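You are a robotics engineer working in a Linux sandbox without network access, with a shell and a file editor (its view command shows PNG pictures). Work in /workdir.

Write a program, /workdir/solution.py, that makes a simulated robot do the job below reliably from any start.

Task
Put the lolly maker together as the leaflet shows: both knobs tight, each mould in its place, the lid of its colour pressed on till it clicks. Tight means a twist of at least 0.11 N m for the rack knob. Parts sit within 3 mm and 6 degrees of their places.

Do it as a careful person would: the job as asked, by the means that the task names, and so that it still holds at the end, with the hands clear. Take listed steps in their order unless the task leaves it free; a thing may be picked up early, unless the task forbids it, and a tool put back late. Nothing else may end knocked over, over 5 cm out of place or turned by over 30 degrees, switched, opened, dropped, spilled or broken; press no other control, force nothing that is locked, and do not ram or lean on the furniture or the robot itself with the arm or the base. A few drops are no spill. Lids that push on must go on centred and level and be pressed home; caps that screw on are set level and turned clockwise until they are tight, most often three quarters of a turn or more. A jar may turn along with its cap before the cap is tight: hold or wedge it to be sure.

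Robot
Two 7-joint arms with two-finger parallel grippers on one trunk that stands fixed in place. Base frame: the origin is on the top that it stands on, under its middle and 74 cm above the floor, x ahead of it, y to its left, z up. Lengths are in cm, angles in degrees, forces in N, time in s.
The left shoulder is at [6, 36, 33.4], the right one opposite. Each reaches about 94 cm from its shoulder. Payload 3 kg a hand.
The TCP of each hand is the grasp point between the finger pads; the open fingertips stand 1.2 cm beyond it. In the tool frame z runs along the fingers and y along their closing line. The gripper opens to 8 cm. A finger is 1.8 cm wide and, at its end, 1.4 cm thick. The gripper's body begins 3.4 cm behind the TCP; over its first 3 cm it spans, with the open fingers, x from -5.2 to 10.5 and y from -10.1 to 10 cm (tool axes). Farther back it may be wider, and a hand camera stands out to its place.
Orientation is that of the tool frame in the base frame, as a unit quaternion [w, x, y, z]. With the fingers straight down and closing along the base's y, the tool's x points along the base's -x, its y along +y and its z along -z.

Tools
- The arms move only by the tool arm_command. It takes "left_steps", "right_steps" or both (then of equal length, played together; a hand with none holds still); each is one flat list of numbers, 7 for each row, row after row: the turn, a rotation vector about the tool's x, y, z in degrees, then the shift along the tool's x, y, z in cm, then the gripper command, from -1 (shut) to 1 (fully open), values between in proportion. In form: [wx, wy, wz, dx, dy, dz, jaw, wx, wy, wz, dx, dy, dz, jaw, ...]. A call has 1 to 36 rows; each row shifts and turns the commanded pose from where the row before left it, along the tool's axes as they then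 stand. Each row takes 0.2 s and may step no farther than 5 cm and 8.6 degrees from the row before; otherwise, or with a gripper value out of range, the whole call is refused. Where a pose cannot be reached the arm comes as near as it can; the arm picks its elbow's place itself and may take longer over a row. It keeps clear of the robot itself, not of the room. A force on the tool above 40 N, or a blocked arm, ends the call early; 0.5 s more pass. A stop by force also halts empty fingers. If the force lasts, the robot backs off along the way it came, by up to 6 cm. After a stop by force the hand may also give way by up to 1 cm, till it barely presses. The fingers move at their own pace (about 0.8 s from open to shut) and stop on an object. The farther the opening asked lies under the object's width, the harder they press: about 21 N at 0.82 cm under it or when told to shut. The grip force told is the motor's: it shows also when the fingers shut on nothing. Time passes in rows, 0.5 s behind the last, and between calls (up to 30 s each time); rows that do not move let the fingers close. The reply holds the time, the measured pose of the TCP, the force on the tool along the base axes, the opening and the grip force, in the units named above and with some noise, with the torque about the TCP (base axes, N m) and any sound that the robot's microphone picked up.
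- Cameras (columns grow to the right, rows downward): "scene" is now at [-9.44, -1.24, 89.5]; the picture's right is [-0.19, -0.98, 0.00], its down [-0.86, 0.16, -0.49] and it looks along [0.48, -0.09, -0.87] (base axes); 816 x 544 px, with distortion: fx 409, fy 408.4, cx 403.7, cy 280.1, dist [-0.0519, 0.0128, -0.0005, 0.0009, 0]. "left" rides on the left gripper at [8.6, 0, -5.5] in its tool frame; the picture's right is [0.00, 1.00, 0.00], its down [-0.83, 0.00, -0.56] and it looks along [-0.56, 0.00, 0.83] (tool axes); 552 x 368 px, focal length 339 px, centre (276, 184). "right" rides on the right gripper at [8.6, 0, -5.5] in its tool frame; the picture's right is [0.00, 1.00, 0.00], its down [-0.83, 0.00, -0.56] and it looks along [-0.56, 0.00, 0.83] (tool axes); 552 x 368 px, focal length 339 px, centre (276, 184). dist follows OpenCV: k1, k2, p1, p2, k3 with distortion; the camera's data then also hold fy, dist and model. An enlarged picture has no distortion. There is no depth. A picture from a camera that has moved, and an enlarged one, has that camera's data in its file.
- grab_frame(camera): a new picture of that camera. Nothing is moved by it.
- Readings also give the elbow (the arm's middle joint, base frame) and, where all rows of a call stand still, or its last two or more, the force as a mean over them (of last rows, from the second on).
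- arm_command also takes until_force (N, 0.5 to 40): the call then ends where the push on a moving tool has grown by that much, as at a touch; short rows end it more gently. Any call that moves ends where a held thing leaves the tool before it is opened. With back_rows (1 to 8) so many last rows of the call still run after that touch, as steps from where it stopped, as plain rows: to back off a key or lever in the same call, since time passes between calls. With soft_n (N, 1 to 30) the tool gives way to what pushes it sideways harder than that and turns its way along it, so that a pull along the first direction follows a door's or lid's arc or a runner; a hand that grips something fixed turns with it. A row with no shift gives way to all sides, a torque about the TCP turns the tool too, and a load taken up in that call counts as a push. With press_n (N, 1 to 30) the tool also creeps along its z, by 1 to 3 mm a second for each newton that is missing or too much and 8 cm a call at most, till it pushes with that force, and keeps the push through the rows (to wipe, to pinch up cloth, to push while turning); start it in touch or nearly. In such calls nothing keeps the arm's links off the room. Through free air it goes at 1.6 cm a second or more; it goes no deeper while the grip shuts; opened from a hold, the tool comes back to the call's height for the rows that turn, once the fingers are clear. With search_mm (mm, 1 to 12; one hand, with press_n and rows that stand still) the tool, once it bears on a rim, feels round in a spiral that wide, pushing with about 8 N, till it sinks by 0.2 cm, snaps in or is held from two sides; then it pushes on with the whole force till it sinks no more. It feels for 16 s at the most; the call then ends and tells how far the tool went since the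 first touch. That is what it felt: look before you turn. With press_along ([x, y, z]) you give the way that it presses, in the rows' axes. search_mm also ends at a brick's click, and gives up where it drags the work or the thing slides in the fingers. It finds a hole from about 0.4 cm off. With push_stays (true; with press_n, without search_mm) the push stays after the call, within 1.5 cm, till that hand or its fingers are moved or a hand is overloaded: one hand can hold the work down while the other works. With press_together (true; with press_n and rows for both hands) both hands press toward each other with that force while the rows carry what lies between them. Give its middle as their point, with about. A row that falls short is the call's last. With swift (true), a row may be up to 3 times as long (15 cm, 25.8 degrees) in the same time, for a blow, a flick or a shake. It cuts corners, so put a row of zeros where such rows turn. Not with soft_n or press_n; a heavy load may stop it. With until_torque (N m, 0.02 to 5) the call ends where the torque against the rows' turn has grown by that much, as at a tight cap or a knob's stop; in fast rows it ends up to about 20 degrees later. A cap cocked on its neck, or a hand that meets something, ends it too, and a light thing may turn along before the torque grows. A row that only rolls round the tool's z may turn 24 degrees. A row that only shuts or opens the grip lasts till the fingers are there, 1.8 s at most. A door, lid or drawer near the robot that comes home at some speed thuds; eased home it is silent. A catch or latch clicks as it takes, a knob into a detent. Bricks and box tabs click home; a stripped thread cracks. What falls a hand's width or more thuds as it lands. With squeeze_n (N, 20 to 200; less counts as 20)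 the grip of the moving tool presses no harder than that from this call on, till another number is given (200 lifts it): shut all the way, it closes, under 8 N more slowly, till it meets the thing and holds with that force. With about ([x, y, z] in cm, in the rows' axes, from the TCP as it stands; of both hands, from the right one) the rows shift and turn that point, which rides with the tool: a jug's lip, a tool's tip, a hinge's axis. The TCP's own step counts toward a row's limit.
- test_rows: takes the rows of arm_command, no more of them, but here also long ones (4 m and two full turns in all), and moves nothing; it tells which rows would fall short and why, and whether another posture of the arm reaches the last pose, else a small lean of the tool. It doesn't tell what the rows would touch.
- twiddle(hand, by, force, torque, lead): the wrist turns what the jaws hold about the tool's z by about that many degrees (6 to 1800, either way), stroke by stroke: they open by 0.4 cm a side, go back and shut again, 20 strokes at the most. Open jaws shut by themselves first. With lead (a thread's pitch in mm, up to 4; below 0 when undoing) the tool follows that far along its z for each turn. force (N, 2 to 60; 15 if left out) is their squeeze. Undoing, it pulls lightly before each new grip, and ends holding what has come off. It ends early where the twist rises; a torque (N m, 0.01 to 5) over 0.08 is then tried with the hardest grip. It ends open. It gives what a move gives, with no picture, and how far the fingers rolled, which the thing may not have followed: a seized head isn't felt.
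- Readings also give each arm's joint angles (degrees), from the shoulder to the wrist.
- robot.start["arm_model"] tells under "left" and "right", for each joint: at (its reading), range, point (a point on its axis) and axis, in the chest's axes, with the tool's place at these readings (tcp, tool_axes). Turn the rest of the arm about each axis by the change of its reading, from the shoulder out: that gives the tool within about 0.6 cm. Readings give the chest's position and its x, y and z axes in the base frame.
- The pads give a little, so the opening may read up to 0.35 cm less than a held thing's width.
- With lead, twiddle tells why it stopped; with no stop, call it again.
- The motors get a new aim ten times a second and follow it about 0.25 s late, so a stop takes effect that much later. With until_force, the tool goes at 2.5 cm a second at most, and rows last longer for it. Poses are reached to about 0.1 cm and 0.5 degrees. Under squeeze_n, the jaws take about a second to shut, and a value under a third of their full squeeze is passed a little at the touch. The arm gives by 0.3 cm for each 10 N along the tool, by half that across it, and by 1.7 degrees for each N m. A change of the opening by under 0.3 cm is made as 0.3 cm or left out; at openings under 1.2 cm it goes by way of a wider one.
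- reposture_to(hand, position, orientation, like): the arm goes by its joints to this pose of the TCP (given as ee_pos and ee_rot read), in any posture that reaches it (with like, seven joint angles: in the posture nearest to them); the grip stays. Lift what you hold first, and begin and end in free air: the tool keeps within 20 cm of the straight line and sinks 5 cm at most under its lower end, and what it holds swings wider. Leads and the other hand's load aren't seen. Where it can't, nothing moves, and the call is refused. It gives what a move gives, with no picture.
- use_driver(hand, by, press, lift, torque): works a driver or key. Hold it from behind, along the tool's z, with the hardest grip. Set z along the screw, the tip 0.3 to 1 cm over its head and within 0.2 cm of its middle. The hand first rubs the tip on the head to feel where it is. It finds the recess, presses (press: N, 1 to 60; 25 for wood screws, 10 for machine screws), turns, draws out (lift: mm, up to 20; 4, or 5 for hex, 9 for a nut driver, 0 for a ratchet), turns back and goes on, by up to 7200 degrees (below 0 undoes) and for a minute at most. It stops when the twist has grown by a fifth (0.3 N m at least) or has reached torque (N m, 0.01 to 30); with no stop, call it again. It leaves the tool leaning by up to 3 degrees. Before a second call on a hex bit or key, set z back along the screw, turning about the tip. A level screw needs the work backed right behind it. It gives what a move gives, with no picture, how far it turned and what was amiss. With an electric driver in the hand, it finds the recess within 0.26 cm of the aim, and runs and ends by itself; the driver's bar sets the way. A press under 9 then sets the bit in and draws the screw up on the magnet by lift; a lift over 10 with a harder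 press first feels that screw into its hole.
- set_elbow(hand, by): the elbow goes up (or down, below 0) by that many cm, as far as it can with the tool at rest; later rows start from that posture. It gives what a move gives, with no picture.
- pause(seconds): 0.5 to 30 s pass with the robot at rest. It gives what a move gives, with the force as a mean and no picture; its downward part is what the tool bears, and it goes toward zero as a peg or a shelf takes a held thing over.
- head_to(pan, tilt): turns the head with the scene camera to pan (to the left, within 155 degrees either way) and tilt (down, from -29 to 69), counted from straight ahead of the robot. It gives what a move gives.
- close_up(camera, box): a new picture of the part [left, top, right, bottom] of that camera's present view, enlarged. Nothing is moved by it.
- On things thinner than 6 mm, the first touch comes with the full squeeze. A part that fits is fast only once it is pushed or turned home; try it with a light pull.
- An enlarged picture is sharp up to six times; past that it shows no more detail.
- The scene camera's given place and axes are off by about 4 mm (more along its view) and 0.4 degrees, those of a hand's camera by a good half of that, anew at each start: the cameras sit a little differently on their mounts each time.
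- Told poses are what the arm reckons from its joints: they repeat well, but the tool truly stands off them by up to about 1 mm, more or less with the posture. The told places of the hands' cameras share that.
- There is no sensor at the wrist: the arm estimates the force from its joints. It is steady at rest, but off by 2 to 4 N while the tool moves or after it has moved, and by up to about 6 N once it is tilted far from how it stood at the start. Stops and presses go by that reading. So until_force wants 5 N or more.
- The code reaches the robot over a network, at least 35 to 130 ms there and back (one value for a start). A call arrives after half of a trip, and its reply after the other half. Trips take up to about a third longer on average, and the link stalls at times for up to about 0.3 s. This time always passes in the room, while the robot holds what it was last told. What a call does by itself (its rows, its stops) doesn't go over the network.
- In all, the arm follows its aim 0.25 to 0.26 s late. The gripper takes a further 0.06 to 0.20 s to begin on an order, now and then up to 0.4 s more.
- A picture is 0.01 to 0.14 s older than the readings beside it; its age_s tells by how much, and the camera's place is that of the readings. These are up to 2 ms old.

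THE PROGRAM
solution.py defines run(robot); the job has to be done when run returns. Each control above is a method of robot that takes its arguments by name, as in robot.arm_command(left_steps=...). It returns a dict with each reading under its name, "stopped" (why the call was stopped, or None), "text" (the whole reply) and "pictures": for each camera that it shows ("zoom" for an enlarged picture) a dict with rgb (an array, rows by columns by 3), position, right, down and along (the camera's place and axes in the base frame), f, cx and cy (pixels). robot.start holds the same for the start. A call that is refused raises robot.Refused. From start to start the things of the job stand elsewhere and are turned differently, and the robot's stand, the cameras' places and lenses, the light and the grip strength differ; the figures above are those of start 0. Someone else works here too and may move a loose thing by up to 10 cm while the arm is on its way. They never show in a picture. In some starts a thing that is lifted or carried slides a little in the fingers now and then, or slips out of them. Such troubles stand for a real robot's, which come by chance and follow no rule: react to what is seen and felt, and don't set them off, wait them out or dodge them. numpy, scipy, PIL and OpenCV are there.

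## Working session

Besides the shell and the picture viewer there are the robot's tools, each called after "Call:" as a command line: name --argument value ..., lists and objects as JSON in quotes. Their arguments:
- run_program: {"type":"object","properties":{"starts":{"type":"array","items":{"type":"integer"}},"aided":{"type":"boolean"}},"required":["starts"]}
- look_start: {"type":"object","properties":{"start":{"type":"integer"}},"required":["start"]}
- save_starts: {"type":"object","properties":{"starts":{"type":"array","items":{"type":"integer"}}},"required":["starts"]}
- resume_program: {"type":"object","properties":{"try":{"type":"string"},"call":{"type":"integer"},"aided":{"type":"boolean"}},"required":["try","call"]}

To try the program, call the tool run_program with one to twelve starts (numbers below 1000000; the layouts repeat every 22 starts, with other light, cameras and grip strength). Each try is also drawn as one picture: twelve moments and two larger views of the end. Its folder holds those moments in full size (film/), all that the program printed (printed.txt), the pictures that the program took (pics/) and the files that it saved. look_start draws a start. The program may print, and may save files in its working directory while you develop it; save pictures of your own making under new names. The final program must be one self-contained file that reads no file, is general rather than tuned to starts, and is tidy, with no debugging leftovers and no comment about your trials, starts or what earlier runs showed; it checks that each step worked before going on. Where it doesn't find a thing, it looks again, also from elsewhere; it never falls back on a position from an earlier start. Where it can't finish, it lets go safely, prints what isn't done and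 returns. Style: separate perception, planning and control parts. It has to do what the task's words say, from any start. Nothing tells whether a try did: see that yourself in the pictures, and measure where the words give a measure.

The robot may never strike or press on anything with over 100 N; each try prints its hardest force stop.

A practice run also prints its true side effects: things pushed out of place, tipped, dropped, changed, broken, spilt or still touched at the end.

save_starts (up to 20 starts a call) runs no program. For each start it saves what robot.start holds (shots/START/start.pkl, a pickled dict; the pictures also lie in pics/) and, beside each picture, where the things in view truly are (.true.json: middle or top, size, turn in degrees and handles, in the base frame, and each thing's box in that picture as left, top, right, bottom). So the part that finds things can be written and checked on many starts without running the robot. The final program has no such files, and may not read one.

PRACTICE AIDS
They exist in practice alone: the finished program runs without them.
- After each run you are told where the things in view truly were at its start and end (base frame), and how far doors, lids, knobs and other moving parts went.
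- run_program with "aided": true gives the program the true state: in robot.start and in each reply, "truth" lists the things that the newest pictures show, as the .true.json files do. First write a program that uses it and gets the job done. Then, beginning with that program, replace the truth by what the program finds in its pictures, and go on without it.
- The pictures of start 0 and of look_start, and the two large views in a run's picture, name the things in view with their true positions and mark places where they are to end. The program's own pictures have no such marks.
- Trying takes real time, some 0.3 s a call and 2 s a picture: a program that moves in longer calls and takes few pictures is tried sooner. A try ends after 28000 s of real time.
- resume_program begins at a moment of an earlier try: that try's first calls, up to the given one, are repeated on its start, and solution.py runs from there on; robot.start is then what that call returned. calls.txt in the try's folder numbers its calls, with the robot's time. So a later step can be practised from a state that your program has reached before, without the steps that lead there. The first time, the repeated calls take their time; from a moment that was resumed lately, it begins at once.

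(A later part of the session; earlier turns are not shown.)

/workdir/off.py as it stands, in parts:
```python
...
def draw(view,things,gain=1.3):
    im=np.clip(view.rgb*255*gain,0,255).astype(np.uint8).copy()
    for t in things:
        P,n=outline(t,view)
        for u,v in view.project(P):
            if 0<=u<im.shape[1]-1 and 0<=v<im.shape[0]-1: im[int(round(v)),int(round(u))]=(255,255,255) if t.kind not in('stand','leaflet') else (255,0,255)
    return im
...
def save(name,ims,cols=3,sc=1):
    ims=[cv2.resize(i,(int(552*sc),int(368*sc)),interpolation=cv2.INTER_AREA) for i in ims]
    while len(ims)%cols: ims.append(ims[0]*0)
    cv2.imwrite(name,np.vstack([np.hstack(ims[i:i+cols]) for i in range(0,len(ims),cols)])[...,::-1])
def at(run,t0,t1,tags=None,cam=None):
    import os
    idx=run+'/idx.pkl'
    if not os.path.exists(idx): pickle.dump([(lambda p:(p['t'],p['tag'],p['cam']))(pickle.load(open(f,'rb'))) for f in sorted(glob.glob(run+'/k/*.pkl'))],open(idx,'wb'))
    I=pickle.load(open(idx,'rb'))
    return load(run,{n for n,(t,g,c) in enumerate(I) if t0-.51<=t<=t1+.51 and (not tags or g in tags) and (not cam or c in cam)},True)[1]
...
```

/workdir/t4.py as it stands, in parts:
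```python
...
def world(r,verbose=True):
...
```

```bash
cd /workdir && cat src/50_job.py; cat d0.py devhead.py devtail.py ed.py
```

```text
# ======================================================================
# The job: the leaflet's steps
# ======================================================================

@dataclass(eq=False)
class Step:
    kind: str
    colour: str
    seat: Pose      # in the stand's frame
    name: str
    failures: int = 0
    shunned: list = field(default_factory=list)    # the tool poses of grips that came to nothing

    def takes(self, thing):
        return (thing.kind, thing.colour) == (self.kind, self.colour)


def leaflet_steps(plan):
    places = [f"{row} {column}" for row in ("back", "front") for column in ("left", "middle", "right")]
    steps = [Step("rack", "blue", Pose((0, 0, POST_TOP)), "the rack")]
    steps += [Step("knob", "blue", Pose((*stud, RACK_TOP)), f"the {side} knob") for stud, side in zip(STUDS, ("left", "right"))]
    for kind, z in (("mould", PLATE_TOP), ("lid", PLATE_TOP + MOULD_HEIGHT)):
        steps += [Step(kind, colour, Pose((*seat, z)), f"the {colour} {kind} at the {place}")
                  for colour, seat, place in zip(plan, SEATS, places)]
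    return steps


class Job:
    PATIENCE = 8    # failures allowed in one step

    def __init__(self, robot):
        self.arms, self.world = Arms(robot), World()
        self.motion = Motion(self.arms, self.world)
        self.scout, self.planner = Scout(Eyes(self.arms), self.motion), Planner(self.motion)
        self.handler = Handler(self.scout, self.planner)
        self.steps, self.doubtful = [], None

    def left_to_do(self):
        seated = [self.world.seated(step.kind, step.seat) for step in self.steps]
        return [step for step, thing in zip(self.steps, seated) if not (thing and thing.fast)]

    def run(self):
        self.scout.get_bearings()
        self.steps = leaflet_steps(self.scout.plan)
        self.survey()
        for _ in range(3):
            if not self.work_through():
                return
            _TAG[0] = "audit"  #DEV
            self.survey([self.world.stand.centre + 5 * Z])
            log("AUDIT", [step.name for step in self.left_to_do()])  #DEV

    def work_through(self):
        """Does the steps that are left, in their order; False if there are none, or if one keeps failing."""
        if not self.left_to_do():
            return False
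        while self.left_to_do():
            step = self.left_to_do()[0]
            log("STEP", step.name)  #DEV
            try:
                self.work_on(step)
            except MISHAPS as trouble:
                print(f"Trouble with {step.name}: {trouble}.")
                log("TROUBLE", trouble, "" if isinstance(trouble, Trouble) else __import__("traceback").format_exc())  #DEV
                step.failures += 1
                if step.failures > self.PATIENCE:
                    return False
                self.recover(step)
        return True

    def work_on(self, step):
        """Takes one step a stage further."""
        world, handler = self.world, self.handler
        seated = world.seated(step.kind, step.seat)
        if world.held:
            self.deliver(step, next(iter(world.held)))
        elif seated:
            self.doubtful = world.on_stand(seated).centre
            (handler.screw if step.kind == "knob" else handler.reseat)(seated)
        else:
            self.fetch(step)

    def fetch(self, step):
        """Picks up the easiest part for a step, or else something that is in the way of one."""
        world, planner = self.world, self.planner
        things = [thing for thing in world.loose if step.takes(thing)]
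        choices = [(thing, planner.pick(thing, shunned=step.shunned), None)
                   for thing in world.loose if world.is_on_stand(thing) and thing not in things]
        if not any(reach for _, reach, _ in choices):
            choices = [(thing, planner.pick(thing, step.seat, step.shunned), step.seat) for thing in things]
        if not any(reach for _, reach, _ in choices):
            choices = [(other, planner.pick(other, shunned=step.shunned), None)
                       for thing in things for other in planner.in_the_way(thing)]
        choices = [choice for choice in choices if choice[1]]
        self.doubtful = things[0].centre if things else None
        if not choices:
            raise Trouble(f"there is no grip on any {step.kind} for it" if things else f"no {step.kind} for it is to be found")
        thing, reach, seat = min(choices, key=lambda choice: choice[1].cost - 30 * world.is_on_stand(choice[0]))
        if thing.kind == "rack" and seat:
            self.doubtful = world.stand.centre
            self.handler.sight_stand(thing, reach, seat)
        self.doubtful = thing.centre
        try:
            hand = self.handler.pick(thing, reach, seat, step.shunned)
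        except Trouble:
            step.shunned.append(reach.tool)
            raise
        self.doubtful = None
        if seat is None:
            self.put_aside(step, hand)

    def deliver(self, step, hand):
        """Brings a held thing to its place, by way of the other hand or of the table if its grip asks for that."""
        handler, held = self.handler, self.world.held[hand]
        use = handler.grips[hand].use if step.takes(held) else MOVE
        self.doubtful = self.world.stand.pose(step.seat.p)
        if not ((use == PLACE and handler.place(hand, step.seat)) or (use == PASS and handler.pass_over(hand))):
            self.put_aside(step, hand)

    def put_aside(self, step, hand):
        step.failures += 1
        self.survey([self.handler.set_down(hand)])
        if step.failures > self.PATIENCE:
            raise Trouble("the parts have been moved about too often")

    def clear_hands(self):
        """Takes the hands out from among the things; an empty one opens first."""
        for hand in HANDS:
            try:
                self.motion.check_grip(hand)
                if hand in self.handler.exits and hand not in self.world.held:
                    self.arms.set_gap(hand, max(self.arms.gap(hand) + 1.2, 4 * (self.arms.jaw[hand] + 1)))
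                self.handler.withdraw(hand)
            except Trouble as trouble:
                print(f"While clearing the hands: {trouble}.")

    def survey(self, doubtful=(), thorough=False):
        """Looks round, and notes any loose part that turns out to sit in its place."""
        world = self.world
        self.scout.survey(doubtful, thorough)
        for step, thing in itertools.product(self.steps, list(world.loose)):
            off = (world.stand.pose @ step.seat).local(thing.pose.p)
            if (step.takes(thing) and not world.seated(step.kind, step.seat) and thing.pose.tilt < 8
                    and norm(off[:2]) < 0.4 and abs(off[2]) < SLACK[step.kind] + 0.15):
                world.loose.remove(thing)
                world.mounted.append(Thing(step.kind, step.colour, step.seat, fast=step.kind in ("rack", "mould")))

    def recover(self, step):
        self.clear_hands()
        lost = not any(map(step.takes, [*self.world.loose, *self.world.held.values()])) and step.failures > 1
        try:
            self.survey([] if self.doubtful is None else [self.doubtful], lost)
        except MISHAPS as trouble:
            print(f"While looking round: {trouble}.")
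            log("TROUBLE looking", trouble, "" if isinstance(trouble, Trouble) else __import__("traceback").format_exc())  #DEV

    def finish(self):
        """Puts down whatever is still held and takes the hands well clear."""
        self.clear_hands()
        for hand in HANDS:
            try:
                if hand in self.world.held:
                    self.handler.set_down(hand)
                self.motion.park(hand)
            except Trouble as trouble:
                print(f"While finishing: {trouble}.")


def run(robot):
    job = Job(robot)
    _begin(robot, job)  #DEV
    try:
        job.run()
    except MISHAPS as trouble:
        print(f"Giving up: {trouble}.")
        log("GIVING UP", __import__("traceback").format_exc())  #DEV
    job.finish()
    left = [step.name for step in job.left_to_do()] if job.steps else ["the whole job"]
    print(f"Not done: {', '.join(left)}." if left else "The lolly maker is put together.")

import time as _time, pickle as _pickle
_LOG=[None]; _T=[0.0]; _T0=_time.time()
def log(*a):
    import numpy as np
    s=' '.join(str(np.round(x,2).tolist()) if isinstance(x,(np.ndarray,float,np.floating)) else str(x) for x in a)
    if _LOG[0]: _LOG[0].write(f'[{_T[0]:.0f}] {s}\n'); _LOG[0].flush()
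    else: print(s)
_N=[0]; _TAG=['']; _TRUTH=[None]
def _keep(view,picture,name,mask):
    import os,cv2
    os.makedirs('k',exist_ok=True); view.n=_N[0]; _N[0]+=1
    p={k:v for k,v in picture.items() if k!='rgb'}
    p.update(cam=name,mask=mask,tag=_TAG[0],t=_T[0],mount=(view.camera.mount.p,view.camera.mount.R),tint=view.camera.tint,png=cv2.imencode('.png',picture['rgb'])[1])
    w=_JOB[0].world; f=lambda t:(t.kind,t.colour,t.pose.p,t.pose.R); p['world']=dict(stand=w.stand and f(w.stand),mounted=[*map(f,w.mounted)],loose=[*map(f,w.loose)],fixtures=[*map(f,w.fixtures)],held={h:f(t) for h,t in w.held.items()},leaflet=w.leaflet and f(w.leaflet),tools={h:(_JOB[0].arms.pose(h).p,_JOB[0].arms.pose(h).R) for h in ('left','right')})
    _pickle.dump(p,open(f'k/{view.n:03d}.pkl','wb'))
_VERB=[0]


def _cmp(T,parts):
    out=[]; used=set()
    for t in T:
        if not any(k in t['name'] for k in ('mould','lid','knob')) or 'rack' in t['name'].split()[-1]: continue
        c=vec(*t['centre']); k=[p for p in parts if p.kind in t['name'] and (p.colour in t['name'] or p.kind=='knob')]
        p=min(k,key=lambda p:norm(p.centre-c),default=None)
        if p is None or norm(p.centre-c)>.45 or abs(p.pose.tilt-t['tilt'])>6: out.append(f"BAD {t['name']} {np.round(c,1)} T{t['tilt']} got {p and np.round(p.centre,1)} {p and round(p.pose.tilt)}")
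        if p is not None and norm(p.centre-c)<3: used.add(p)
    return out+[f'EXTRA {p} {np.round(p.centre,1)} {p.pose.tilt:.0f}' for p in parts if p not in used and p.kind!='rack']


def _begin(robot,job):
    _LOG[0]=open('log.txt','w'); _pickle.dump(robot.start.get('truth'),open('truth.pkl','wb')); _JOB[0]=job
_JOB=[None]
import glob
def sub(old,new,count=1):
    hits=[(f,open(f).read()) for f in sorted(glob.glob('/workdir/src/*.py'))]; hits=[(f,s) for f,s in hits if old in s]
    n=sum(s.count(old) for f,s in hits); assert n==count or (count==0 and n),(n,old[:80])
    for f,s in hits: open(f,'w').write(s.replace(old,new))
def span(start,end,new):
    hits=[(f,open(f).read()) for f in sorted(glob.glob('/workdir/src/*.py'))]; hits=[(f,s) for f,s in hits if start in s]
    assert len(hits)==1 and hits[0][1].count(start)==1,(len(hits),start); f,s=hits[0]; a=s.index(start); b=s.index(end,a+1) if end else len(s)
    open(f,'w').write(s[:a]+new+s[b:])
```

```bash
cd /workdir && cat src/12_search.py; cat off.py lg.sh
```

```text
# ======================================================================
# Perception: finding the things
# ======================================================================

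PART_COLOURS = (*COLOURS, "blue")


class Table:
    """The table's outline: the rectangle round the green that the scene camera sees."""

    def __init__(self, view):
        green = cv2.morphologyEx((view.maps["table"] > 0.6) * view.open, cv2.MORPH_OPEN, np.ones((5, 5), np.uint8))
        _, labels, stats, _ = cv2.connectedComponentsWithStats(green)
        areas = stats[:, cv2.CC_STAT_AREA] * (np.arange(len(stats)) > 0)
        rows, columns = np.nonzero(areas[labels] > 0.1 * areas.max())
        if not len(rows):
            raise Trouble("the table does not show")
        points = view.on_level(np.column_stack([columns, rows]), 0)[:, :2]
        self.corners = cv2.convexHull(cv2.boxPoints(cv2.minAreaRect(points.astype(np.float32))))[:, 0].astype(float)
        edges = np.roll(self.corners, -1, 0) - self.corners
        self.normals = unit(np.stack([edges[:, 1], -edges[:, 0]], 1))

    def room(self, points):
        """How far inside the outline each point lies."""
        return ((self.corners * self.normals).sum(1) - np.asarray(points)[..., :2] @ self.normals.T).min(-1)

    def grid(self, spacing, margin):
        ticks = [np.arange(low, high, spacing) for low, high in zip(self.corners.min(0), self.corners.max(0))]
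        points = np.stack(np.meshgrid(*ticks, [0.0]), -1).reshape(-1, 3)
        return points[self.room(points) > margin]


def coloured_places(view, table, known):
    """The places on the table where the view shows a part's colour that no known thing accounts for."""
    coloured = (sum(view.maps[colour] for colour in PART_COLOURS) > 0.6) * unaccounted(view, known)
    rows, columns = np.nonzero(cv2.erode(coloured, np.ones((3, 3), np.uint8)))
    points = view.on_level(np.column_stack([columns, rows]), 3.0)
    points = np.unique(np.rint(points[(table.room(points) > -1) & (points[:, 0] > 0)] / 3), axis=0) * 3
    return points * (1, 1, 0)


def unseen_places(views, table, standing):
    """The free places on the table of which none of the views gives a near look."""
    places = table.grid(5, 1) + Z
    places = places[(distance_to(solids_of(standing), places + Z) > 0.5) & (places[:, 0] > 0)]
    for view in views:
        if len(places):
            near = np.array([view.scale(place) > 7 for place in places]) & view.shows(view.project(places))
            places = places[~near | hidden_by(solids_of(standing), places, view.pose.p)]
    return places * (1, 1, 0)


def spots_covering(points, radius):
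    """A few spots such that every point is within the radius of one."""
    spots = []
    while len(points):
        near = norm(points[:, None] - points) < radius
        best = near[near.sum(1).argmax()]
        spots.append(points[best].mean(0))
        points = points[~best]
    return spots


def unaccounted(view, known):
    return view.open * (1 - cv2.dilate(view.silhouette(solids_of(known)), np.ones((5, 5), np.uint8)))


def evidence(view, material, known=()):
    """Per pixel, the evidence for and against a material; what may merely hide it counts as neither."""
    covers = {*PART_COLOURS, "wood" if material in PART_COLOURS else material} - {material}
    found = view.maps[material]
    if material in COLOURS:    # glints leave gaps in the colour
        found = cv2.morphologyEx(found, cv2.MORPH_CLOSE, np.ones((7, 7), np.uint8))
    against = np.clip(1 - found - 0.85 * sum(view.maps[name] for name in covers), 0, 1)
    return np.dstack([found, against]) * unaccounted(view, known)[..., None]


class Area:
    """A grid of cells over part of the table, on which the views' evidence is added up."""

    def __init__(self, corners, cell):
        self.low, self.cell = np.min(corners, 0)[:2], cell
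        self.size = tuple(int(n) + 1 for n in np.ptp(corners, axis=0)[:2] / cell)

    def votes(self, views, images, z):
        total = 0
        for view, image in zip(views, images):
            lens = np.array([[view.f, 0, view.middle[0] - 0.5], [0, view.f, view.middle[1] - 0.5], [0, 0, 1]])
            plane = np.transpose([self.cell * X, self.cell * Y, vec(*self.low, z) - view.pose.p])
            total = total + cv2.warpPerspective(image, lens @ view.pose.R.T @ plane, self.size,
                                                flags=cv2.INTER_LINEAR | cv2.WARP_INVERSE_MAP)
        return total[..., 0], total[..., 1]

    def place(self, row, column):
        return self.low + self.cell * np.stack([column, row], -1)


def level_template(boxes, z, holes=(), band=99.0):
    """Points at one height inside the boxes (no deeper than band), and points just outside them."""
    points = np.stack(np.meshgrid(*[np.arange(-16.1, 16.1, 0.5)] * 2, [z]), -1).reshape(-1, 3)
    gap = distance_to([Box(Pose(box.pose.p * (1, 1, 0)), (*box.half[:2], 99)) for box in boxes], points)
    gap = np.max([gap, -band - gap, *(BORE - norm(points[:, :2] - hole) for hole in holes)], 0)
    return points[gap < -0.1], points[(gap > 0.3) & (gap < 1.3)]


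def leaflet_template():
    def grid(xs, ys):
        return np.array([(x, y, 0.0) for x in xs for y in ys])
    across, beside, heights = range(-20, 21, 2), (-23.5, -22.5, 22.5, 23.5), (3, 12, 21, 28.5)
    return (np.vstack([LEAFLET_FACE(grid(across, heights)), grid(across, (1, 9, 17.5))]),
            np.vstack([LEAFLET_FACE(grid(across, [31.5])), LEAFLET_FACE(grid(beside, heights)),
                       grid(across, (-1.5, 20.5)), grid(beside, (1, 9, 17.5))]))


# For each large thing: its material, its template, and the angle after which it looks the same.
RIM = level_template(SOLIDS["tray"], TRAY_TOP, band=TRAY_RIM)
TEMPLATES = {"stand": ("white", level_template(SOLIDS["stand"][:1], PLATE_TOP), 180),
             "rack": ("blue", level_template(SOLIDS["rack"][:2], RACK_THICK, SEATS), 180),
             "tray": ("wood", RIM, 180),
             "holders": ("wood", [np.vstack(p) for p in zip(RIM, level_template(SOLIDS["holders"], HOLDER_TOP))], 360),
             "leaflet": ("grey", leaflet_template(), 360)}
ATTACHED = {"holders": [Thing("tray", "wood", HOME)]}


def views_of(point, views, most=6):
    """The views that show a point best."""
    showing = [view for view in views if view.shows(view.project(point[None]))[0]]
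    return sorted(showing, key=lambda view: -view.scale(point))[:most]


def find_large(kind, views, table, known=(), heights=(0.0,)):
    """The best fit of a large thing, from the places where its template matches best; or None."""
    material, (inside, outside), period = TEMPLATES[kind]
    area = Area(table.corners, 1.0 if kind == "leaflet" else 0.5)
    images = [evidence(view, material, known) for view in views]
    points = np.vstack([inside, outside])
    weights = np.repeat([0.5 / len(inside), -0.5 / len(outside)], [len(inside), len(outside)])
    half = int(norm(points[:, :2]).max() / area.cell) + 1
    places = area.place(*np.indices(area.size[::-1]))
    on_table, peaks = table.room(places) > 0, []
    for height in heights:
        levels = {z: area.votes(views, images, z + height) for z in np.unique(points[:, 2])}
        for yaw in np.arange(0, period, 3):
            cells = np.rint(points @ turn(Z, yaw).T / area.cell).astype(int) + half
            score = 0
            for z, (yes, no) in levels.items():
                kernel, here = np.zeros((2 * half + 1,) * 2, np.float32), points[:, 2] == z
                np.add.at(kernel, (cells[here, 1], cells[here, 0]), weights[here])
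                score = score + cv2.filter2D((yes - no) / (yes + no + 0.5), -1, kernel, borderType=cv2.BORDER_CONSTANT)
            peak = np.unravel_index((score * on_table).argmax(), score.shape)
            peaks.append((score[peak], flat_pose(*places[peak], height, yaw)))
    fits, least = [], max(0.2, 0.7 * max(score for score, _ in peaks))
    while peaks and len(fits) < 4:
        score, pose = max(peaks, key=lambda peak: peak[0])
        if score < least:
            break
        peaks = [(s, p) for s, p in peaks if norm(p.p - pose.p) > 5 or abs((p.yaw - pose.yaw + 45) % period - 45) > 15]
        found = fit(Thing(kind, material, pose), views_of(pose.p, views), LEVEL if kind == "rack" else RESTING,
                    (1.2, 0.8, 0.5, 0.3, 0.2), known, ATTACHED.get(kind, ()))
        fits.append((score + found.support, found))
        log("  large", kind, pose.p, pose.yaw, score, "->", found.thing.pose.p, found.thing.pose.yaw, found.support, found.seen)  #DEV
    return max(fits, key=lambda entry: entry[0])[1] if fits else None


def rings(*radii_and_heights):
    return np.vstack([circle(radius, z, 6 if radius else 1) for radius, z in radii_and_heights])


# For each small part: points inside it, points just outside it, and the tilts at which to look for it.
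PROBES = {"mould": (rings((0.9, 0.5), (1.1, 3.3), (1.3, 6.1)),
                    rings((2.3, 1.0), (2.6, 5.6), (0, -1.0), (0, 7.6)), (0, 25, 55, 78, 90, 180)),
          "lid": (rings((1.6, 0.2), *((0, z) for z in (3, 2.2, 1.4, 0.2, -1, -1.8, -2.6, -3.4, -4.2))),
                  rings((2.0, 2.6), (1.8, -3.0), (3.0, 0.2), (0, 4.6), (0, -6.0)), (0, 15, 45, 70, 85, 100, 115, 130, 155)),
          "knob": (rings((0.9, 0.45), (0.9, 1.15)), rings((2.1, 0.75), (0, -0.9), (0, 2.4)), (0, 30, 60, 90))}


def guesses(kind, volume, area, anchors, count):
    """The poses of a part that agree best with the voted volume, all different."""
    inside, outside, tilts = PROBES[kind]
    points = np.vstack([inside, outside]) - (0, 0, MIDDLE[kind] * (kind != "lid"))
    weights = np.repeat([1 / len(inside), -0.35 / len(outside)], [len(inside), len(outside)])
    axes = np.array([direction(heading, tilt) for tilt in tilts for heading in range(0, 360, 20 if tilt % 180 else 360)])
    offsets = np.rint([points @ swing(Z, axis).T / area.cell for axis in axes]).astype(int)[..., ::-1]
    pad = np.abs(offsets).max()
    padded = np.pad(volume, pad, constant_values=-1)
    strides = np.array(padded.strides) // padded.itemsize
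    starts = (anchors + pad) @ strides
    scores = np.array([padded.ravel()[starts[:, None] + offset @ strides] @ weights for offset in offsets])
    places = np.column_stack([area.place(anchors[:, 1], anchors[:, 2]), (anchors[:, 0] + 0.5) * area.cell])
    found = []
    for _ in range(count):
        a, k = np.unravel_index(scores.argmax(), scores.shape)
        if scores[a, k] < 0.2:
            break
        found.append(axis_pose(places[k] - axes[a] * MIDDLE[kind] * (kind != "lid"), axes[a]))
        scores[np.ix_(angle_between(axes, axes[a]) < 40, norm(places - places[k]) < 2.2)] = -9
    return found


def is_possible(part, others):
    """Whether a part could be there: above the table, and inside nothing but a hole made for it."""
    inside = PROBES[part.kind][0]
    lowest = {"lid": 0.0, "mould": 5.0}.get(part.kind, -9) if part.pose.tilt < 25 else -9
    return (part.pose(inside)[:, 2].min() > -0.2
            and distance_to(solids_of(others), part.pose(inside[inside[:, 2] > lowest])).min() > -0.3)


def refine(part, views, around, freedom=FREE):
    """Fits a part; it is taken to stand on end, on the table or a tray, if that fits about as well."""
    found = fit(part, views, freedom, around=around)
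    part, is_knob = found.thing, part.kind == "knob"
    lean = min(part.pose.tilt, 180 - part.pose.tilt) if is_knob else part.pose.tilt
    if lean < (25 if is_knob else 10):
        middle = MIDDLE.get(part.kind, 0)
        band = part.pose((0, 0, middle + KNOB_CHAMFER / 2 * is_knob))
        stances = [(floor + middle + up * KNOB_CHAMFER / 2 * is_knob - band[2], floor + middle, up)
                   for floor in (0.0, TRAY_TOP) for up in (1, -1)[:1 + is_knob]]
        miss, height, up = min(stances, key=lambda stance: abs(stance[0]) - 0.06 * stance[2])
        rests = abs(miss) < 0.5
        height, up = (height, up) if rests else (part.centre[2], 1)
        rot = turn(Z, part.pose.yaw) @ turn(X, 90 - 90 * up)
        standing = part.at(Pose((*part.centre[:2], height - up * middle), rot))
        standing = fit(standing, views, RESTING if rests else LEVEL, (0.5, 0.3, 0.2, 0.12), around)
        if standing.support > found.support - 0.06:
            found = standing
    return Fit(replace(found.thing, views=tuple(views)), found.support, found.seen)


def explained(part, views, images):
    """How much fresh colour (square cm, summed over the views) the part accounts for, and what share of it that is."""
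    gain = size = 0.0
    for view, image in zip(views, images):
        if view.shows(view.project(part.centre[None]))[0]:
            yes, no = image[view.silhouette(part.solids) > 0].sum(0) / max(view.scale(part.centre), 9) ** 2
            gain, size = gain + yes - 1.5 * no, size + yes + no + min(view.scale(part.centre) / 9, 1) ** 2
    return gain, gain / max(size, 1e-6)


def is_gone(thing, views):
    """Whether the views show clearly that a thing is not where it was."""
    images = []
    for view in views:
        image, doubt = evidence(view, thing.colour), 2 * int(view.camera.slack * view.scale(thing.centre)) + 3
        kernel = np.ones((doubt, doubt), np.uint8)
        images.append(np.dstack([cv2.dilate(image[..., 0], kernel), cv2.erode(image[..., 1], kernel)]))
    return explained(thing, views, images)[1] < -0.25


def propose(colour, views, images, area, table):
    """Guesses at the parts of one colour, a few for each lump in the voted volume."""
    yes, no = np.swapaxes([area.votes(views, images, z) for z in np.arange(0.25, 11, 0.5)], 0, 1)
    volume = np.maximum((yes - 2.5 * no) / (yes + no + 0.7), -1)
    solid = (volume > 0.2) & (yes > 1.2) & (table.room(area.place(*np.indices(yes.shape[1:]))) > -3)
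    labels, count = ndimage.label(solid, np.ones((3, 3, 3)))
    weights = ndimage.sum(yes, labels, range(1, count + 1))
    lumps = [np.argwhere(labels == k + 1) for k in np.argsort(-weights)[:8] if weights[k] > 15]
    return [Thing(kind, colour, pose) for lump in lumps for kind in (("knob",) if colour == "blue" else ("mould", "lid"))
            for pose in guesses(kind, volume, area, lump[::len(lump) // 1500 + 1], 4)]


def find_parts(views, table, known, remembered=()):
    """The moulds, lids and knobs on the table, apart from the known things.

    Remembered parts that the views show well compete with fresh guesses; the others stay unless they are gone.
    """
    area = Area(table.corners, 0.5)
    remembered = [part for part in remembered if not is_gone(part, views)]
    found = [part for part in remembered if sum(view.scale(part.centre) > 9 for view in views_of(part.centre, views)) < 2]
    for colour in PART_COLOURS:
        own = [part for part in remembered if part.colour == colour and part not in found]
        tried, fits = [], []

        def fresh_evidence():
            same = [thing for thing in (*known, *found) if thing.colour == colour or thing.kind == "leaflet"]
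            return [evidence(view, colour, same) for view in views]

        images = fresh_evidence()
        for _ in range(3):
            before = len(found)
            for guess in own + propose(colour, views, images, area, table):
                if not any(guess.kind == old.kind and norm(guess.centre - old.centre) < 0.6
                           and angle_between(guess.pose.axis, old.pose.axis) < 10 for old in tried):
                    tried.append(guess)
                    fits.append(refine(guess, views_of(guess.centre, views, 5), [*known, *found]))
            while True:
                rated = [(*explained(f.thing, views, images), f) for f in fits
                         if f.support > 0.3 and is_possible(f.thing, [*known, *found])]
                rated = [(gain * (0.5 + f.support), f) for gain, share, f in rated if gain > 5 and share > (0.15 if f.good else 0.35)]
                fits = [f for _, f in rated]
                if not rated:
                    break
                found.append(max(rated, key=lambda entry: entry[0])[1].thing)
                if _VERB[0]: _g, _f = max(rated, key=lambda entry: entry[0]); log("  part", _f.thing, _f.thing.centre, "tilt", _f.thing.pose.tilt, "gain", _g, "share", explained(_f.thing, views, images)[1], "sup", _f.support, len(tried))  #DEV
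                images = fresh_evidence()
            if len(found) == before:
                break
        for part in own:
            if is_possible(part, found):
                found.append(part)
    return found


def fills_gap(mould, lid, view):
    """Whether the notch between a lifted lid and its mould's place is filled by the mould."""
    hanging = mould.at(lid.pose @ Pose((0, 0, -MOULD_HEIGHT)))
    notch = cv2.erode(view.silhouette(hanging.solids), np.ones((5, 5), np.uint8)) * unaccounted(view, [mould, lid]) > 0
    log("  lifted?", notch.sum(), view.maps[mould.colour][notch].mean())  #DEV
    return bool(notch.sum() > 10 and view.maps[mould.colour][notch].mean() > 0.75)


PLAN_PANEL = (5.5, 21.0, 0.0, 9.0)


def read_plan(view, leaflet):
    """The colour for each seat, from the leaflet's drawing of the finished maker from above; or None."""
    left, right, bottom, top = PLAN_PANEL
    step = 0.05
    panel = np.stack(np.meshgrid(np.arange(left, right, step), np.arange(bottom, top, step), [0.0]), -1)[:, :, 0]
    uv = view.project((leaflet.pose @ LEAFLET_FACE)(panel))
    discs = []
    for colour in COLOURS:
        patch = ndimage.binary_fill_holes((sample(view.maps[colour], uv) > 0.5) & view.shows(uv))
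        patch = cv2.morphologyEx(patch.astype(np.uint8), cv2.MORPH_OPEN, np.ones((9, 9), np.uint8))
        _, _, stats, middles = cv2.connectedComponentsWithStats(patch)
        discs += [(*(middle * step), colour) for stat, middle in zip(stats[1:], middles[1:])
                  if 1.4 < stat[cv2.CC_STAT_AREA] * step ** 2 < 5.0 and stat[2:4].max() * step < 2.7]
    discs.sort(key=lambda disc: -disc[1])
    rows = [sorted(discs[:3]), sorted(discs[3:])]
    if len(discs) != len(SEATS) or any(np.ptp([disc[1] for disc in row]) > 1.0 for row in rows):
        return None
    return [disc[2] for row in rows for disc in row]


def stripe_side(stand, views):
    """+1 or -1 for the side of the stand, along its y, that bears the blue stripe; 0 if neither shows it."""
    blue = {}
    for side in (-1, 1):
        band = stand.pose(np.array([(x, 5.85 * side, z) for x in np.arange(-4, 4.1, 0.5) for z in (0.3, 0.4, 0.5)]))
        facing = [view for view in views if unit(stand.pose.local(view.pose.p) - (0, 5.8 * side, 0))[1] * side > 0.2]
        blue[side] = max([(sample(view.maps["blue"], view.project(band)[None]) * view.shows(view.project(band))).mean()
                          for view in facing], default=0.0)
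    side = max(blue, key=blue.get)
    log("  stripe", blue)  #DEV
    return side if blue[side] > 0.15 + 2 * blue[-side] else 0
from core import *
import pickle,glob,time
np.set_printoptions(linewidth=200,suppress=True,precision=2)
def load(run,only=None,mounts=False):
    import os
    cams={'scene':Camera('scene',.6),'left':Camera('left',.25),'right':Camera('right',.25)}; V=[]
    for n,f in enumerate(sorted(glob.glob(run+'/k/*.pkl'))):
        if only is not None and n not in only: continue
        p=pickle.load(open(f,'rb')); p['rgb']=cv2.imdecode(p['png'],1); c=cams[p['cam']]
        if mounts: c.mount=Pose(*p['mount']); c.tint=p['tint']; c.slack=.05 if norm(c.mount.p)>0 else c.slack
        v=View(p,c); m=p['mask']; v.mask_robot([Box(Pose(a,b),h) for a,b,h in m[0]] if isinstance(m[0],list) else [] if m[0] is None else hand_boxes(v.told@CAMERA_IN_TOOL.inverse(),m[0],False),*m[1:]); v.world=unpack(p.get('world')); v.tag,v.n,v.t=p['tag'],n,p['t']; V.append(v)
    return (pickle.load(open(run+'/truth.pkl','rb')) if os.path.exists(run+'/truth.pkl') else None),V,cams
def pic(v,gain=1.3): return np.clip(v.rgb*255*gain,0,255).astype(np.uint8)
def draw(view,things,gain=1.3):
    im=np.clip(view.rgb*255*gain,0,255).astype(np.uint8).copy()
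    for t in things:
        P,n=outline(t,view)
        for u,v in view.project(P):
            if 0<=u<im.shape[1]-1 and 0<=v<im.shape[0]-1: im[int(round(v)),int(round(u))]=(255,255,255) if t.kind not in('stand','leaflet') else (255,0,255)
    return im
def classes(v):
    m=v.maps; c=lambda k,col:m[k][...,None]*np.array(col)
    im=c('red',(255,0,0))+c('yellow',(255,255,0))+c('green',(0,255,0))+c('blue',(0,80,255))+c('wood',(120,70,30))+c('table',(30,70,60))+c('white',(200,200,200))+c('slate',(90,0,110))
    return (np.clip(im,0,255)*v.open[...,None]).astype(np.uint8)
def save(name,ims,cols=3,sc=1):
    ims=[cv2.resize(i,(int(552*sc),int(368*sc)),interpolation=cv2.INTER_AREA) for i in ims]
    while len(ims)%cols: ims.append(ims[0]*0)
    cv2.imwrite(name,np.vstack([np.hstack(ims[i:i+cols]) for i in range(0,len(ims),cols)])[...,::-1])
def at(run,t0,t1,tags=None,cam=None):
    import os
    idx=run+'/idx.pkl'
    if not os.path.exists(idx): pickle.dump([(lambda p:(p['t'],p['tag'],p['cam']))(pickle.load(open(f,'rb'))) for f in sorted(glob.glob(run+'/k/*.pkl'))],open(idx,'wb'))
    I=pickle.load(open(idx,'rb'))
    return load(run,{n for n,(t,g,c) in enumerate(I) if t0-.51<=t<=t1+.51 and (not tags or g in tags) and (not cam or c in cam)},True)[1]
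def tool_of(v): return v.told@CAMERA_IN_TOOL.inverse()

def unpack(d):
    if not d: return None
    w=World(); f=lambda e:e and Thing(e[0],e[1],Pose(e[2],e[3])); w.stand,w.leaflet=f(d['stand']),f(d['leaflet']); w.mounted,w.loose,w.fixtures=([*map(f,d[k])] for k in('mounted','loose','fixtures')); w.held={h:f(t) for h,t in d['held'].items()}
    w.tools={h:Pose(*e) for h,e in d['tools'].items()}; w.inhand=[w.in_hand(h,w.tools[h]) for h in w.held]; return w
#!/bin/bash
# lg.sh run from to  : log lines between times, without stock/large
awk -v a=$2 -v b=$3 '{t=substr($1,2)+0; if(t>=a&&t<=b)print}' /workdir/$1/log.txt | grep -v " stock \| large " | grep -v "^[^ ]* *[a-z_]* *{.stops so far[^}]*N.}$" | sed 's/-0\.0,/0,/g; s/-0\.0\]/0]/g; s/\.0,/,/g; s/, /,/g; s/   */ /g' | sed -E 's/([0-9]\.[0-9]{2})[0-9]+/\1/g' | sed 's/STOP stopped in row/STOP row/; s/the force on the tool changed by as much as was asked/force/; s/arm_command //' | cut -c1-${4:-170}
```

```bash
cd /workdir && ls runs | tail -20; ./lg.sh runs/026_start76 400 780 170 | head -120
```

```text
024_start51
024_start52
024_start53
024_start55
024_start57
024_start58
024_start65
025_start0
025_start1
025_start2
025_start3
025_start4
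025_start5
026_start72
026_start74
026_start75
026_start76
026_start78
026_start79
026_start81
[400] held [0.09,0.01,-0.23] [0.31,-1.18,0.01] sup 1.0 0.49 1 gap 3.44
[400] STEP the yellow mould at the back middle
[400] set down right [10.78,1.48,5.22]
[402] reposture refused [-34.1,-19.7,61,137.3,21.7,54.4,-124.4] [-56.63,7.01,93.27,140.06,-1.99,60.73,-105.7] reposture_to was refused: it found no way there; nothing mov
[404] posture differs [-56.63,7.01,93.27,140.06,-1.99,60.73,-105.7] [-36.7,-2.2,73.4,140.2,7.8,60.8,-113.6]
[404] reposture refused [-36.7,-2.2,73.4,140.2,7.8,60.8,-113.6] [-79.16,33.72,125.55,142.82,-25.68,67.06,-87.01] reposture_to was refused: it found no way there; nothing 
[406] posture differs [-79.16,33.72,125.55,142.82,-25.68,67.06,-87.01] [-16.6,-33.9,55.2,142,29.9,69.6,-133.6]
[408] reposture refused [-31.3,-7.4,79.2,143.5,9.5,70.8,-114.7] [-46.56,18.18,104,144.97,-10.17,71.96,-96.36] reposture_to was refused: it found no way there; nothing mov
[410] posture differs [-46.56,18.18,104,144.97,-10.17,71.96,-96.36] [-15.3,-15.4,73.4,144.4,18.2,74.3,-122.8]
[410] reposture refused [-15.3,-15.4,73.4,144.4,18.2,74.3,-122.8] [-61.53,44.22,128.39,146.46,-30.21,73.13,-77.74] reposture_to was refused: it found no way there; nothin
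[412] posture differs [-61.53,44.22,128.39,146.46,-30.21,73.13,-77.74] [5.7,-42.9,50,146.2,33.5,75.1,-133.4]
[414] reposture refused [-8.1,-12,74.9,146.5,9.4,73.6,-110.3] [-26.14,16.02,104.37,146.6,-12.44,72.77,-89.42] reposture_to was refused: it found no way there; nothing mov
[416] posture differs [-26.14,16.02,104.37,146.6,-12.44,72.77,-89.42] [5.4,-14.8,74.5,146.4,13.4,73.3,-113.7]
[416] reposture refused [5.4,-14.8,74.5,146.4,13.4,73.3,-113.7] [-42.06,45.48,131.56,146.79,-35.41,71.61,-67.43] reposture_to was refused: it found no way there; nothing 
[418] posture differs [-42.06,45.48,131.56,146.79,-35.41,71.61,-67.43] [29.7,-44.8,47.8,147.2,32.5,69.8,-124.5]
[420] reposture refused [6.7,-21,71,150.2,8.8,61.9,-106.3] [-13.7,5.37,91.25,153.35,-17.78,53.56,-85.51] reposture_to was refused: it found no way there; nothing moved
[422] posture differs [-13.7,5.37,91.25,153.35,-17.78,53.56,-85.51] [-7.4,-9,88.3,154,0.7,51.4,-99.6]
[422] reposture refused [-7.4,-9,88.3,154,0.7,51.4,-99.6] [-35.4,30.45,112.98,156.42,-42.92,45.44,-66.01] reposture_to was refused: it found no way there; nothing moved
[424] posture differs [-35.4,30.45,112.98,156.42,-42.92,45.44,-66.01] [41.8,-18.7,45,158.6,19.5,36.7,-110.8]
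[432] STOP row 27 (right hand): force 
[432] advance right short [-0.04,0.02,-0.16] force [2.3,-0.7,0.8]
[481] stand [-0.07,-0.02,0.0] -0.04 sup 0.93 0.83
[481] mounted 2 loose 13
[481] STEP the yellow mould at the back middle
[481] pick yellow mould [34.31,-14.76,4.1] tilt 0.0 left place 0 3.35 5.35 cost 3.82 [6.26,38.14,57.05,117.9,-43.94,48.34,-135.89]
[491] confirm yellow mould [34.31,-14.76,4.1] shift 0.04 sup 1.0 1.0 share 0.92
[491] joint [34.34,-14.79,4.11] tilt 0.0 sup 0.84
[496] advance left short [0,-0.02,-0.03] force [-1.6,-0.6,0.0]
[497] closed left gap 3.5 for 3.35 force [-1.7,-0.6,0.0]
[499] held [0.05,-0.01,-0.19] [-0.23,-0.66,-0.01] sup 1.0 0.49 1 gap 3.5
[499] STEP the yellow mould at the back middle
[499] set down left [54.78,49.48,5.26]
[504] posture differs [33.73,0.38,-5.16,135.07,-8.25,63.9,-38.12] [11.6,0.3,17,135.2,-8.6,63.9,-37.9]
[506] posture differs [29.68,-1.53,-8.49,136.56,-10.01,62.24,-17.16] [7.8,-1.5,13.3,136.5,-9.5,62.1,-17.8]
[522] advance left short [-0.08,-0.06,-0.21] force [0,-4.4,26.1]
[552] stand [0.03,0.13,0] 0.04 sup 0.85 0.62
[552] mounted 2 loose 13
[552] STEP the yellow mould at the back middle
[552] pick yellow mould [54.82,49.51,3.31] tilt 0.0 left place -10 3.35 5.35 cost 3.35 [-36.86,16.14,20.7,128.82,-4.33,45.82,-161.94]
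[563] confirm yellow mould [54.82,49.51,3.31] shift 0.05 sup 1.0 1.0 share 0.91
[563] joint [54.84,49.53,3.32] tilt 0.0 sup 0.97
[569] advance left short [-0.03,-0.06,0] force [-1.3,-0.4,-0.1]
[570] closed left gap 3.47 for 3.35 force [-1.2,-0.8,-0.2]
[572] held [-0.04,0,-0.02] [-0.55,-2.72,0.06] sup 1.0 0.51 1 gap 3.47
[572] STEP the yellow mould at the back middle
[572] place left [45.08,4.47,6.36] tilt 7.3 4.75 cost 1.2 [-12.16,11.38,50.07,131.89,-5.74,46.67,-133.05]
[578] held [-0.09,0.01,0.06] [-0.16,-0.34,0.02] sup 1.0 0.51 1 gap 3.47
[578] stand [0.13,0,0] -0.07 sup 0.94 0.39
[584] advance left short [-0.02,0.02,0.04] force [-0.8,0.6,1.0]
[584] held [0.05,0,0.05] [-0.03,-1.36,0.0] sup 1.0 0.52 1 gap 3.47
[584] stand [-0.05,-0.01,-0.01] 0.05 sup 0.9 0.32
[590] STOP row 18 (left hand): force 
[590] sunk [-0.11,-0.05,0.08] force [-0.2,1.2,2.2]
[594] stand [-0.06,0.02,0] 0.19 sup 0.82 0.44
[594] seated yellow mould [0.02,0.01,0.16] tilt 0.23 sup 0.65 0.55
[594] STEP the green mould at the back right
[594] pick green mould [63.9,-0.83,3.3] tilt 0.0 left place 0 3.35 5.35 cost 3.22 [17.44,38.53,17.65,94.17,-14.38,49.55,-136.19]
[601] confirm green mould [63.9,-0.83,3.3] shift 0.18 sup 0.97 1.0 share 0.71
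[601] joint [63.83,-0.81,3.31] tilt 0.0 sup 0.96
[605] advance left short [-0.01,0.06,0.02] force [-0.4,0.7,0.7]
[606] closed left gap 3.39 for 3.35 force [-0.4,0.7,0.9]
[609] held [-0.11,-0.01,0.14] [0.34,-1.98,0.02] sup 1.0 0.5 1 gap 3.36
[609] STEP the green mould at the back right
[609] place left [49.13,8.48,6.39] tilt 2.01 4.75 cost 1.16 [7.8,6.49,24.73,135.71,-6.09,36.77,-137.66]
[613] held [0.02,-0.02,0.03] [-0.24,-1.23,0] sup 1.0 0.51 1 gap 3.36
[613] stand [-0.05,-0.04,-0.01] 0.04 sup 0.91 0.5
[618] advance left short [-0.06,0.05,-0.01] force [-0.4,0.6,-0.8]
[618] held [0.07,-0.01,-0.05] [0.46,-0.51,0.04] sup 1.0 0.5 1 gap 3.36
[618] stand [-0.01,0,-0.01] -0.03 sup 0.89 0.33
[627] STOP row 18 (left hand): force 
[627] sunk [0,-0.04,-0.1] force [-0.9,1,-0.6]
[631] stand [0.03,0,0] 0.05 sup 0.83 0.56
[631] seated green mould [0.03,0.01,-0.09] tilt 0.34 sup 0.76 0.54
[631] STEP the green mould at the front left
[631] pick green mould [24.73,-37.8,3.94] tilt 1.2 left place -32 3.35 5.35 cost 7.76 [33.98,51.85,49.08,86.91,-9.11,40.04,-63.82]
[637] confirm green mould [24.73,-37.8,3.94] shift 0.13 sup 1.0 0.23 share 0.0
[637] joint [24.76,-37.71,4.1] tilt 0.0 sup 0.86
[642] advance left short [-0.02,0.01,0.02] force [-0.6,0.8,1.5]
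[644] closed left gap 3.56 for 3.35 force [-0.5,1.2,1.7]
[647] held [0.07,-0.01,-0.05] [0.11,-2.26,-0.05] sup 0.93 0.59 1 gap 3.56
[647] STEP the green mould at the front left
[647] place left [45.11,-3.59,6.54] tilt 29.74 4.75 cost 1.11 [-5.05,37.2,52.04,104.33,-9.4,74.83,-133.85]
[652] held [-0.02,-0.02,-0.13] [0.1,0.72,-0.09] sup 1.0 0.55 1 gap 3.56
[652] stand [0.05,0.08,0] -0.09 sup 0.73 0.23
[658] advance left short [0.07,0.01,0.01] force [0.4,0,0.6]
[658] held [-0.02,0,0.05] [-0.04,0.35,0.01] sup 1.0 0.55 1 gap 3.56
[658] stand [0.01,-0.05,0] 0.0 sup 0.87 0.21
[667] STOP row 18 (left hand): force 
[667] sunk [0.04,-0.02,0.07] force [0.9,0.8,1.3]
[671] stand [-0.01,0.09,0.0] 0.5 sup 0.66 0.23
[671] seated green mould [0.02,-0.01,-0.03] tilt 0.16 sup 0.81 0.39
[671] STEP the red mould at the front middle
[671] pick red mould [34.56,-36.19,3.3] tilt 0.0 left place 10 3.35 5.35 cost 4.44 [40.9,57.48,40.08,74.14,-40.57,51.96,-167.12]
[677] confirm red mould [34.56,-36.19,3.3] shift 0.18 sup 0.58 1.0 share 0.69
[677] joint [34.57,-36.13,3.32] tilt 0.0 sup 0.79
[681] advance left short [-0.06,-0.03,-0.04] force [-1,-0.5,0.9]
[682] closed left gap 3.39 for 3.35 force [-1,-0.3,1.0]
[685] held [-0.19,0.01,0.16] [-0.11,-1.79,-0.02] sup 1.0 0.52 1 gap 3.39
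[685] STEP the red mould at the front middle
[685] place left [49.36,0.51,6.59] tilt 11.79 4.75 cost 1.38 [-14.88,19.4,55.37,128.7,-40.44,37.4,-109.67]
[690] held [0.16,-0.01,-0.27] [0.02,1.48,0] sup 1.0 0.51 1 gap 3.39
[690] stand [-0.08,-0.1,-0.01] -0.39 sup 0.8 0.42
[695] advance left short [0.01,0.01,-0.01] force [-1.5,0.4,-1.5]
[695] held [-0.05,-0.01,0.22] [-0.3,-1.7,-0.05] sup 1.0 0.51 1 gap 3.39
[695] stand [0,0.03,0] -0.08 sup 0.77 0.29
[703] STOP row 18 (left hand): force 
[703] sunk [0.03,-0.04,-0.09] force [-1.4,-0.2,-0.3]
[708] stand [0.06,0,-0.01] 0.16 sup 0.76 0.56
[708] seated red mould [0.03,-0.01,0.08] tilt 0.52 sup 0.71 0.57
[708] STEP the yellow mould at the front right
[708] pick yellow mould [10.94,1.48,3.31] tilt 0.0 left place -20 3.35 5.35 cost 5.46 [-23.27,43.73,97.19,150.1,-37.19,64.08,-124.11]
[714] confirm yellow mould [10.94,1.48,3.31] shift 0.05 sup 1.0 0.9 share 0.91
[714] joint [10.98,1.48,3.31] tilt 0.0 sup 0.95
[718] advance left short [0.02,-0.03,0.01] force [-0.4,0.8,1.4]
[720] closed left gap 3.5 for 3.35 force [-0.8,1.3,0.6]
[723] held [0.08,-0.01,-0.08] [-0.26,-2.93,0.07] sup 1.0 0.51 1 gap 3.5
[723] STEP the yellow mould at the front right
[723] place left [53.2,4.2,6.43] tilt 17.07 4.75 cost 1.62 [-32.08,28.23,63.38,127.96,-16.92,33.07,-54.02]
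[730] held [0.13,0,-0.02] [0.1,0.17,-0.03] sup 1.0 0.5 1 gap 3.5
[730] stand [0.05,0.04,0] 0.07 sup 0.76 0.35
```

```bash
cd /workdir && ./lg.sh runs/026_start76 255 392 150 | grep -v "advance\|STOP\|joint\|posture" | head -50; cat > _t.py <<'E'
from off import *
V=at('runs/026_start76',270,390,('aim','held'))
print([(v.t,v.tag,v.camera.name) for v in V])
save('v/a.png',[draw(v,v.world.inhand) for v in V[:6]],3,0.8)
E
python _t.py
```

```text
[257] held [0.01,0,0.02] [-0.04,0.02,0.02] sup 0.94 0.28 1 gap 2.66
[257] stand [0,0,0.0] 0.0 sup 0.0 0.0
[257] stand [-0.14,-0.07,0] -0.02 sup 0.99 0.52
[264] sunk [-0.01,0.05,-0.01] force [-0.9,1.1,1.4]
[268] stand [-0.06,0.07,0] -0.21 sup 0.54 0.56
[268] seated rack [-0.01,0.05,-0.06] tilt 0.17 sup 0.97 0.75
[268] STEP the red mould at the back left
[268] pick red mould [29.68,-19.23,4.11] tilt 0.0 left place 0 3.35 5.35 cost 3.95 [15.97,39.54,54.35,113.62,-42.85,49.54,-171.13]
[276] confirm red mould [29.68,-19.23,4.11] shift 0.07 sup 0.92 1.0 share 0.84
[281] closed left gap 3.36 for 3.35 force [-0.7,0,0.5]
[283] held [-0.03,0.02,0.09] [-0.15,-1.5,-0.01] sup 1.0 0.49 1 gap 3.36
[283] STEP the red mould at the back left
[283] place left [41.06,0.74,6.34] tilt 1.51 4.75 cost 1.16 [-36.75,29.27,81.44,135.76,-41.85,46.12,-161.13]
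[289] held [-0.09,-0.01,0.19] [-0.42,-1.17,-0.02] sup 1.0 0.52 1 gap 3.36
[289] stand [-0.03,0.1,-0.01] -0.28 sup 0.92 0.68
[297] held [-0.19,0,0.31] [-0.02,-0.75,0] sup 0.83 0.53 1 gap 3.36
[297] stand [0.01,-0.02,-0.01] -0.04 sup 0.92 0.49
[305] sunk [0.05,0.01,-0.16] force [-2.2,0.5,-0.3]
[309] stand [0.07,-0.07,-0.01] 0.36 sup 0.83 0.74
[309] seated red mould [-0.02,0,0.8] tilt 0.5 sup 0.56 0.61
[309] TROUBLE the red mould sits too high 
[332] stand [-0.02,-0.13,0] -0.24 sup 0.85 0.79
[332] mounted 1 loose 14
[332] STEP the red mould at the back left
[332] pick red mould [41.07,0.64,4.34] tilt 10.58 right place 0 3.35 5.35 cost 3.93 [2.38,18.36,45.56,133.12,-37.6,40.93,-56.07]
[344] confirm red mould [41.07,0.64,4.34] shift 0.25 sup 0.71 0.57 share 0.65
[352] closed right gap 3.39 for 3.35 force [3.2,0.5,-1.1]
[354] held [-0.06,0.02,0.02] [0.33,-1.82,0.01] sup 0.8 0.49 1 gap 3.39
[354] STEP the red mould at the back left
[354] place right [41.1,0.64,6.27] tilt 1.85 4.75 cost 1.16 [-18.29,14.43,64.53,134.42,-22.71,41.6,-81.32]
[356] held [0.07,0.01,0.08] [0.3,-2.31,0.02] sup 1.0 0.5 1 gap 3.36
[356] stand [-0.03,-0.02,0] 0.0 sup 0.9 0.54
[362] held [-0.32,0.01,0.62] [0.21,-2.19,0.03] sup 0.69 0.54 5 gap 3.36
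[362] stand [0.03,-0.02,0.0] -0.0 sup 0.94 0.4
[368] sunk [0,0.02,2.97] force [-0.3,-0.8,0.3]
[369] sunk [-0.05,-0.02,2.93] force [0.3,1.9,-2.2]
[374] sunk [-0.03,-0.01,3.07] force [1.1,0.8,0.3]
[376] sunk [0.04,-0.01,3.02] force [-0.9,0.4,-1.0]
[383] sunk [-0.01,0.01,-0.09] force [0.6,0.3,-0.1]
[387] stand [0.12,-0.05,0] 0.77 sup 0.85 0.61
[387] seated red mould [0,0.01,-0.14] tilt 0.14 sup 0.41 0.54
[387] STEP the yellow mould at the back middle
[387] pick yellow mould [47.23,-13.43,3.3] tilt 0.0 right place 0 3.35 5.35 cost 3.27 [-21.64,11.1,48.41,142.9,-16.38,30.71,-96.46]
[392] confirm yellow mould [47.23,-13.43,3.3] shift 0.12 sup 1.0 1.0 share 0.85
[(283.1, 'held', 'left'), (289.3, 'aim', 'left'), (296.8, 'aim', 'left'), (354.1, 'held', 'right'), (356.5, 'aim', 'right'), (362.1, 'aim', 'right')]
```

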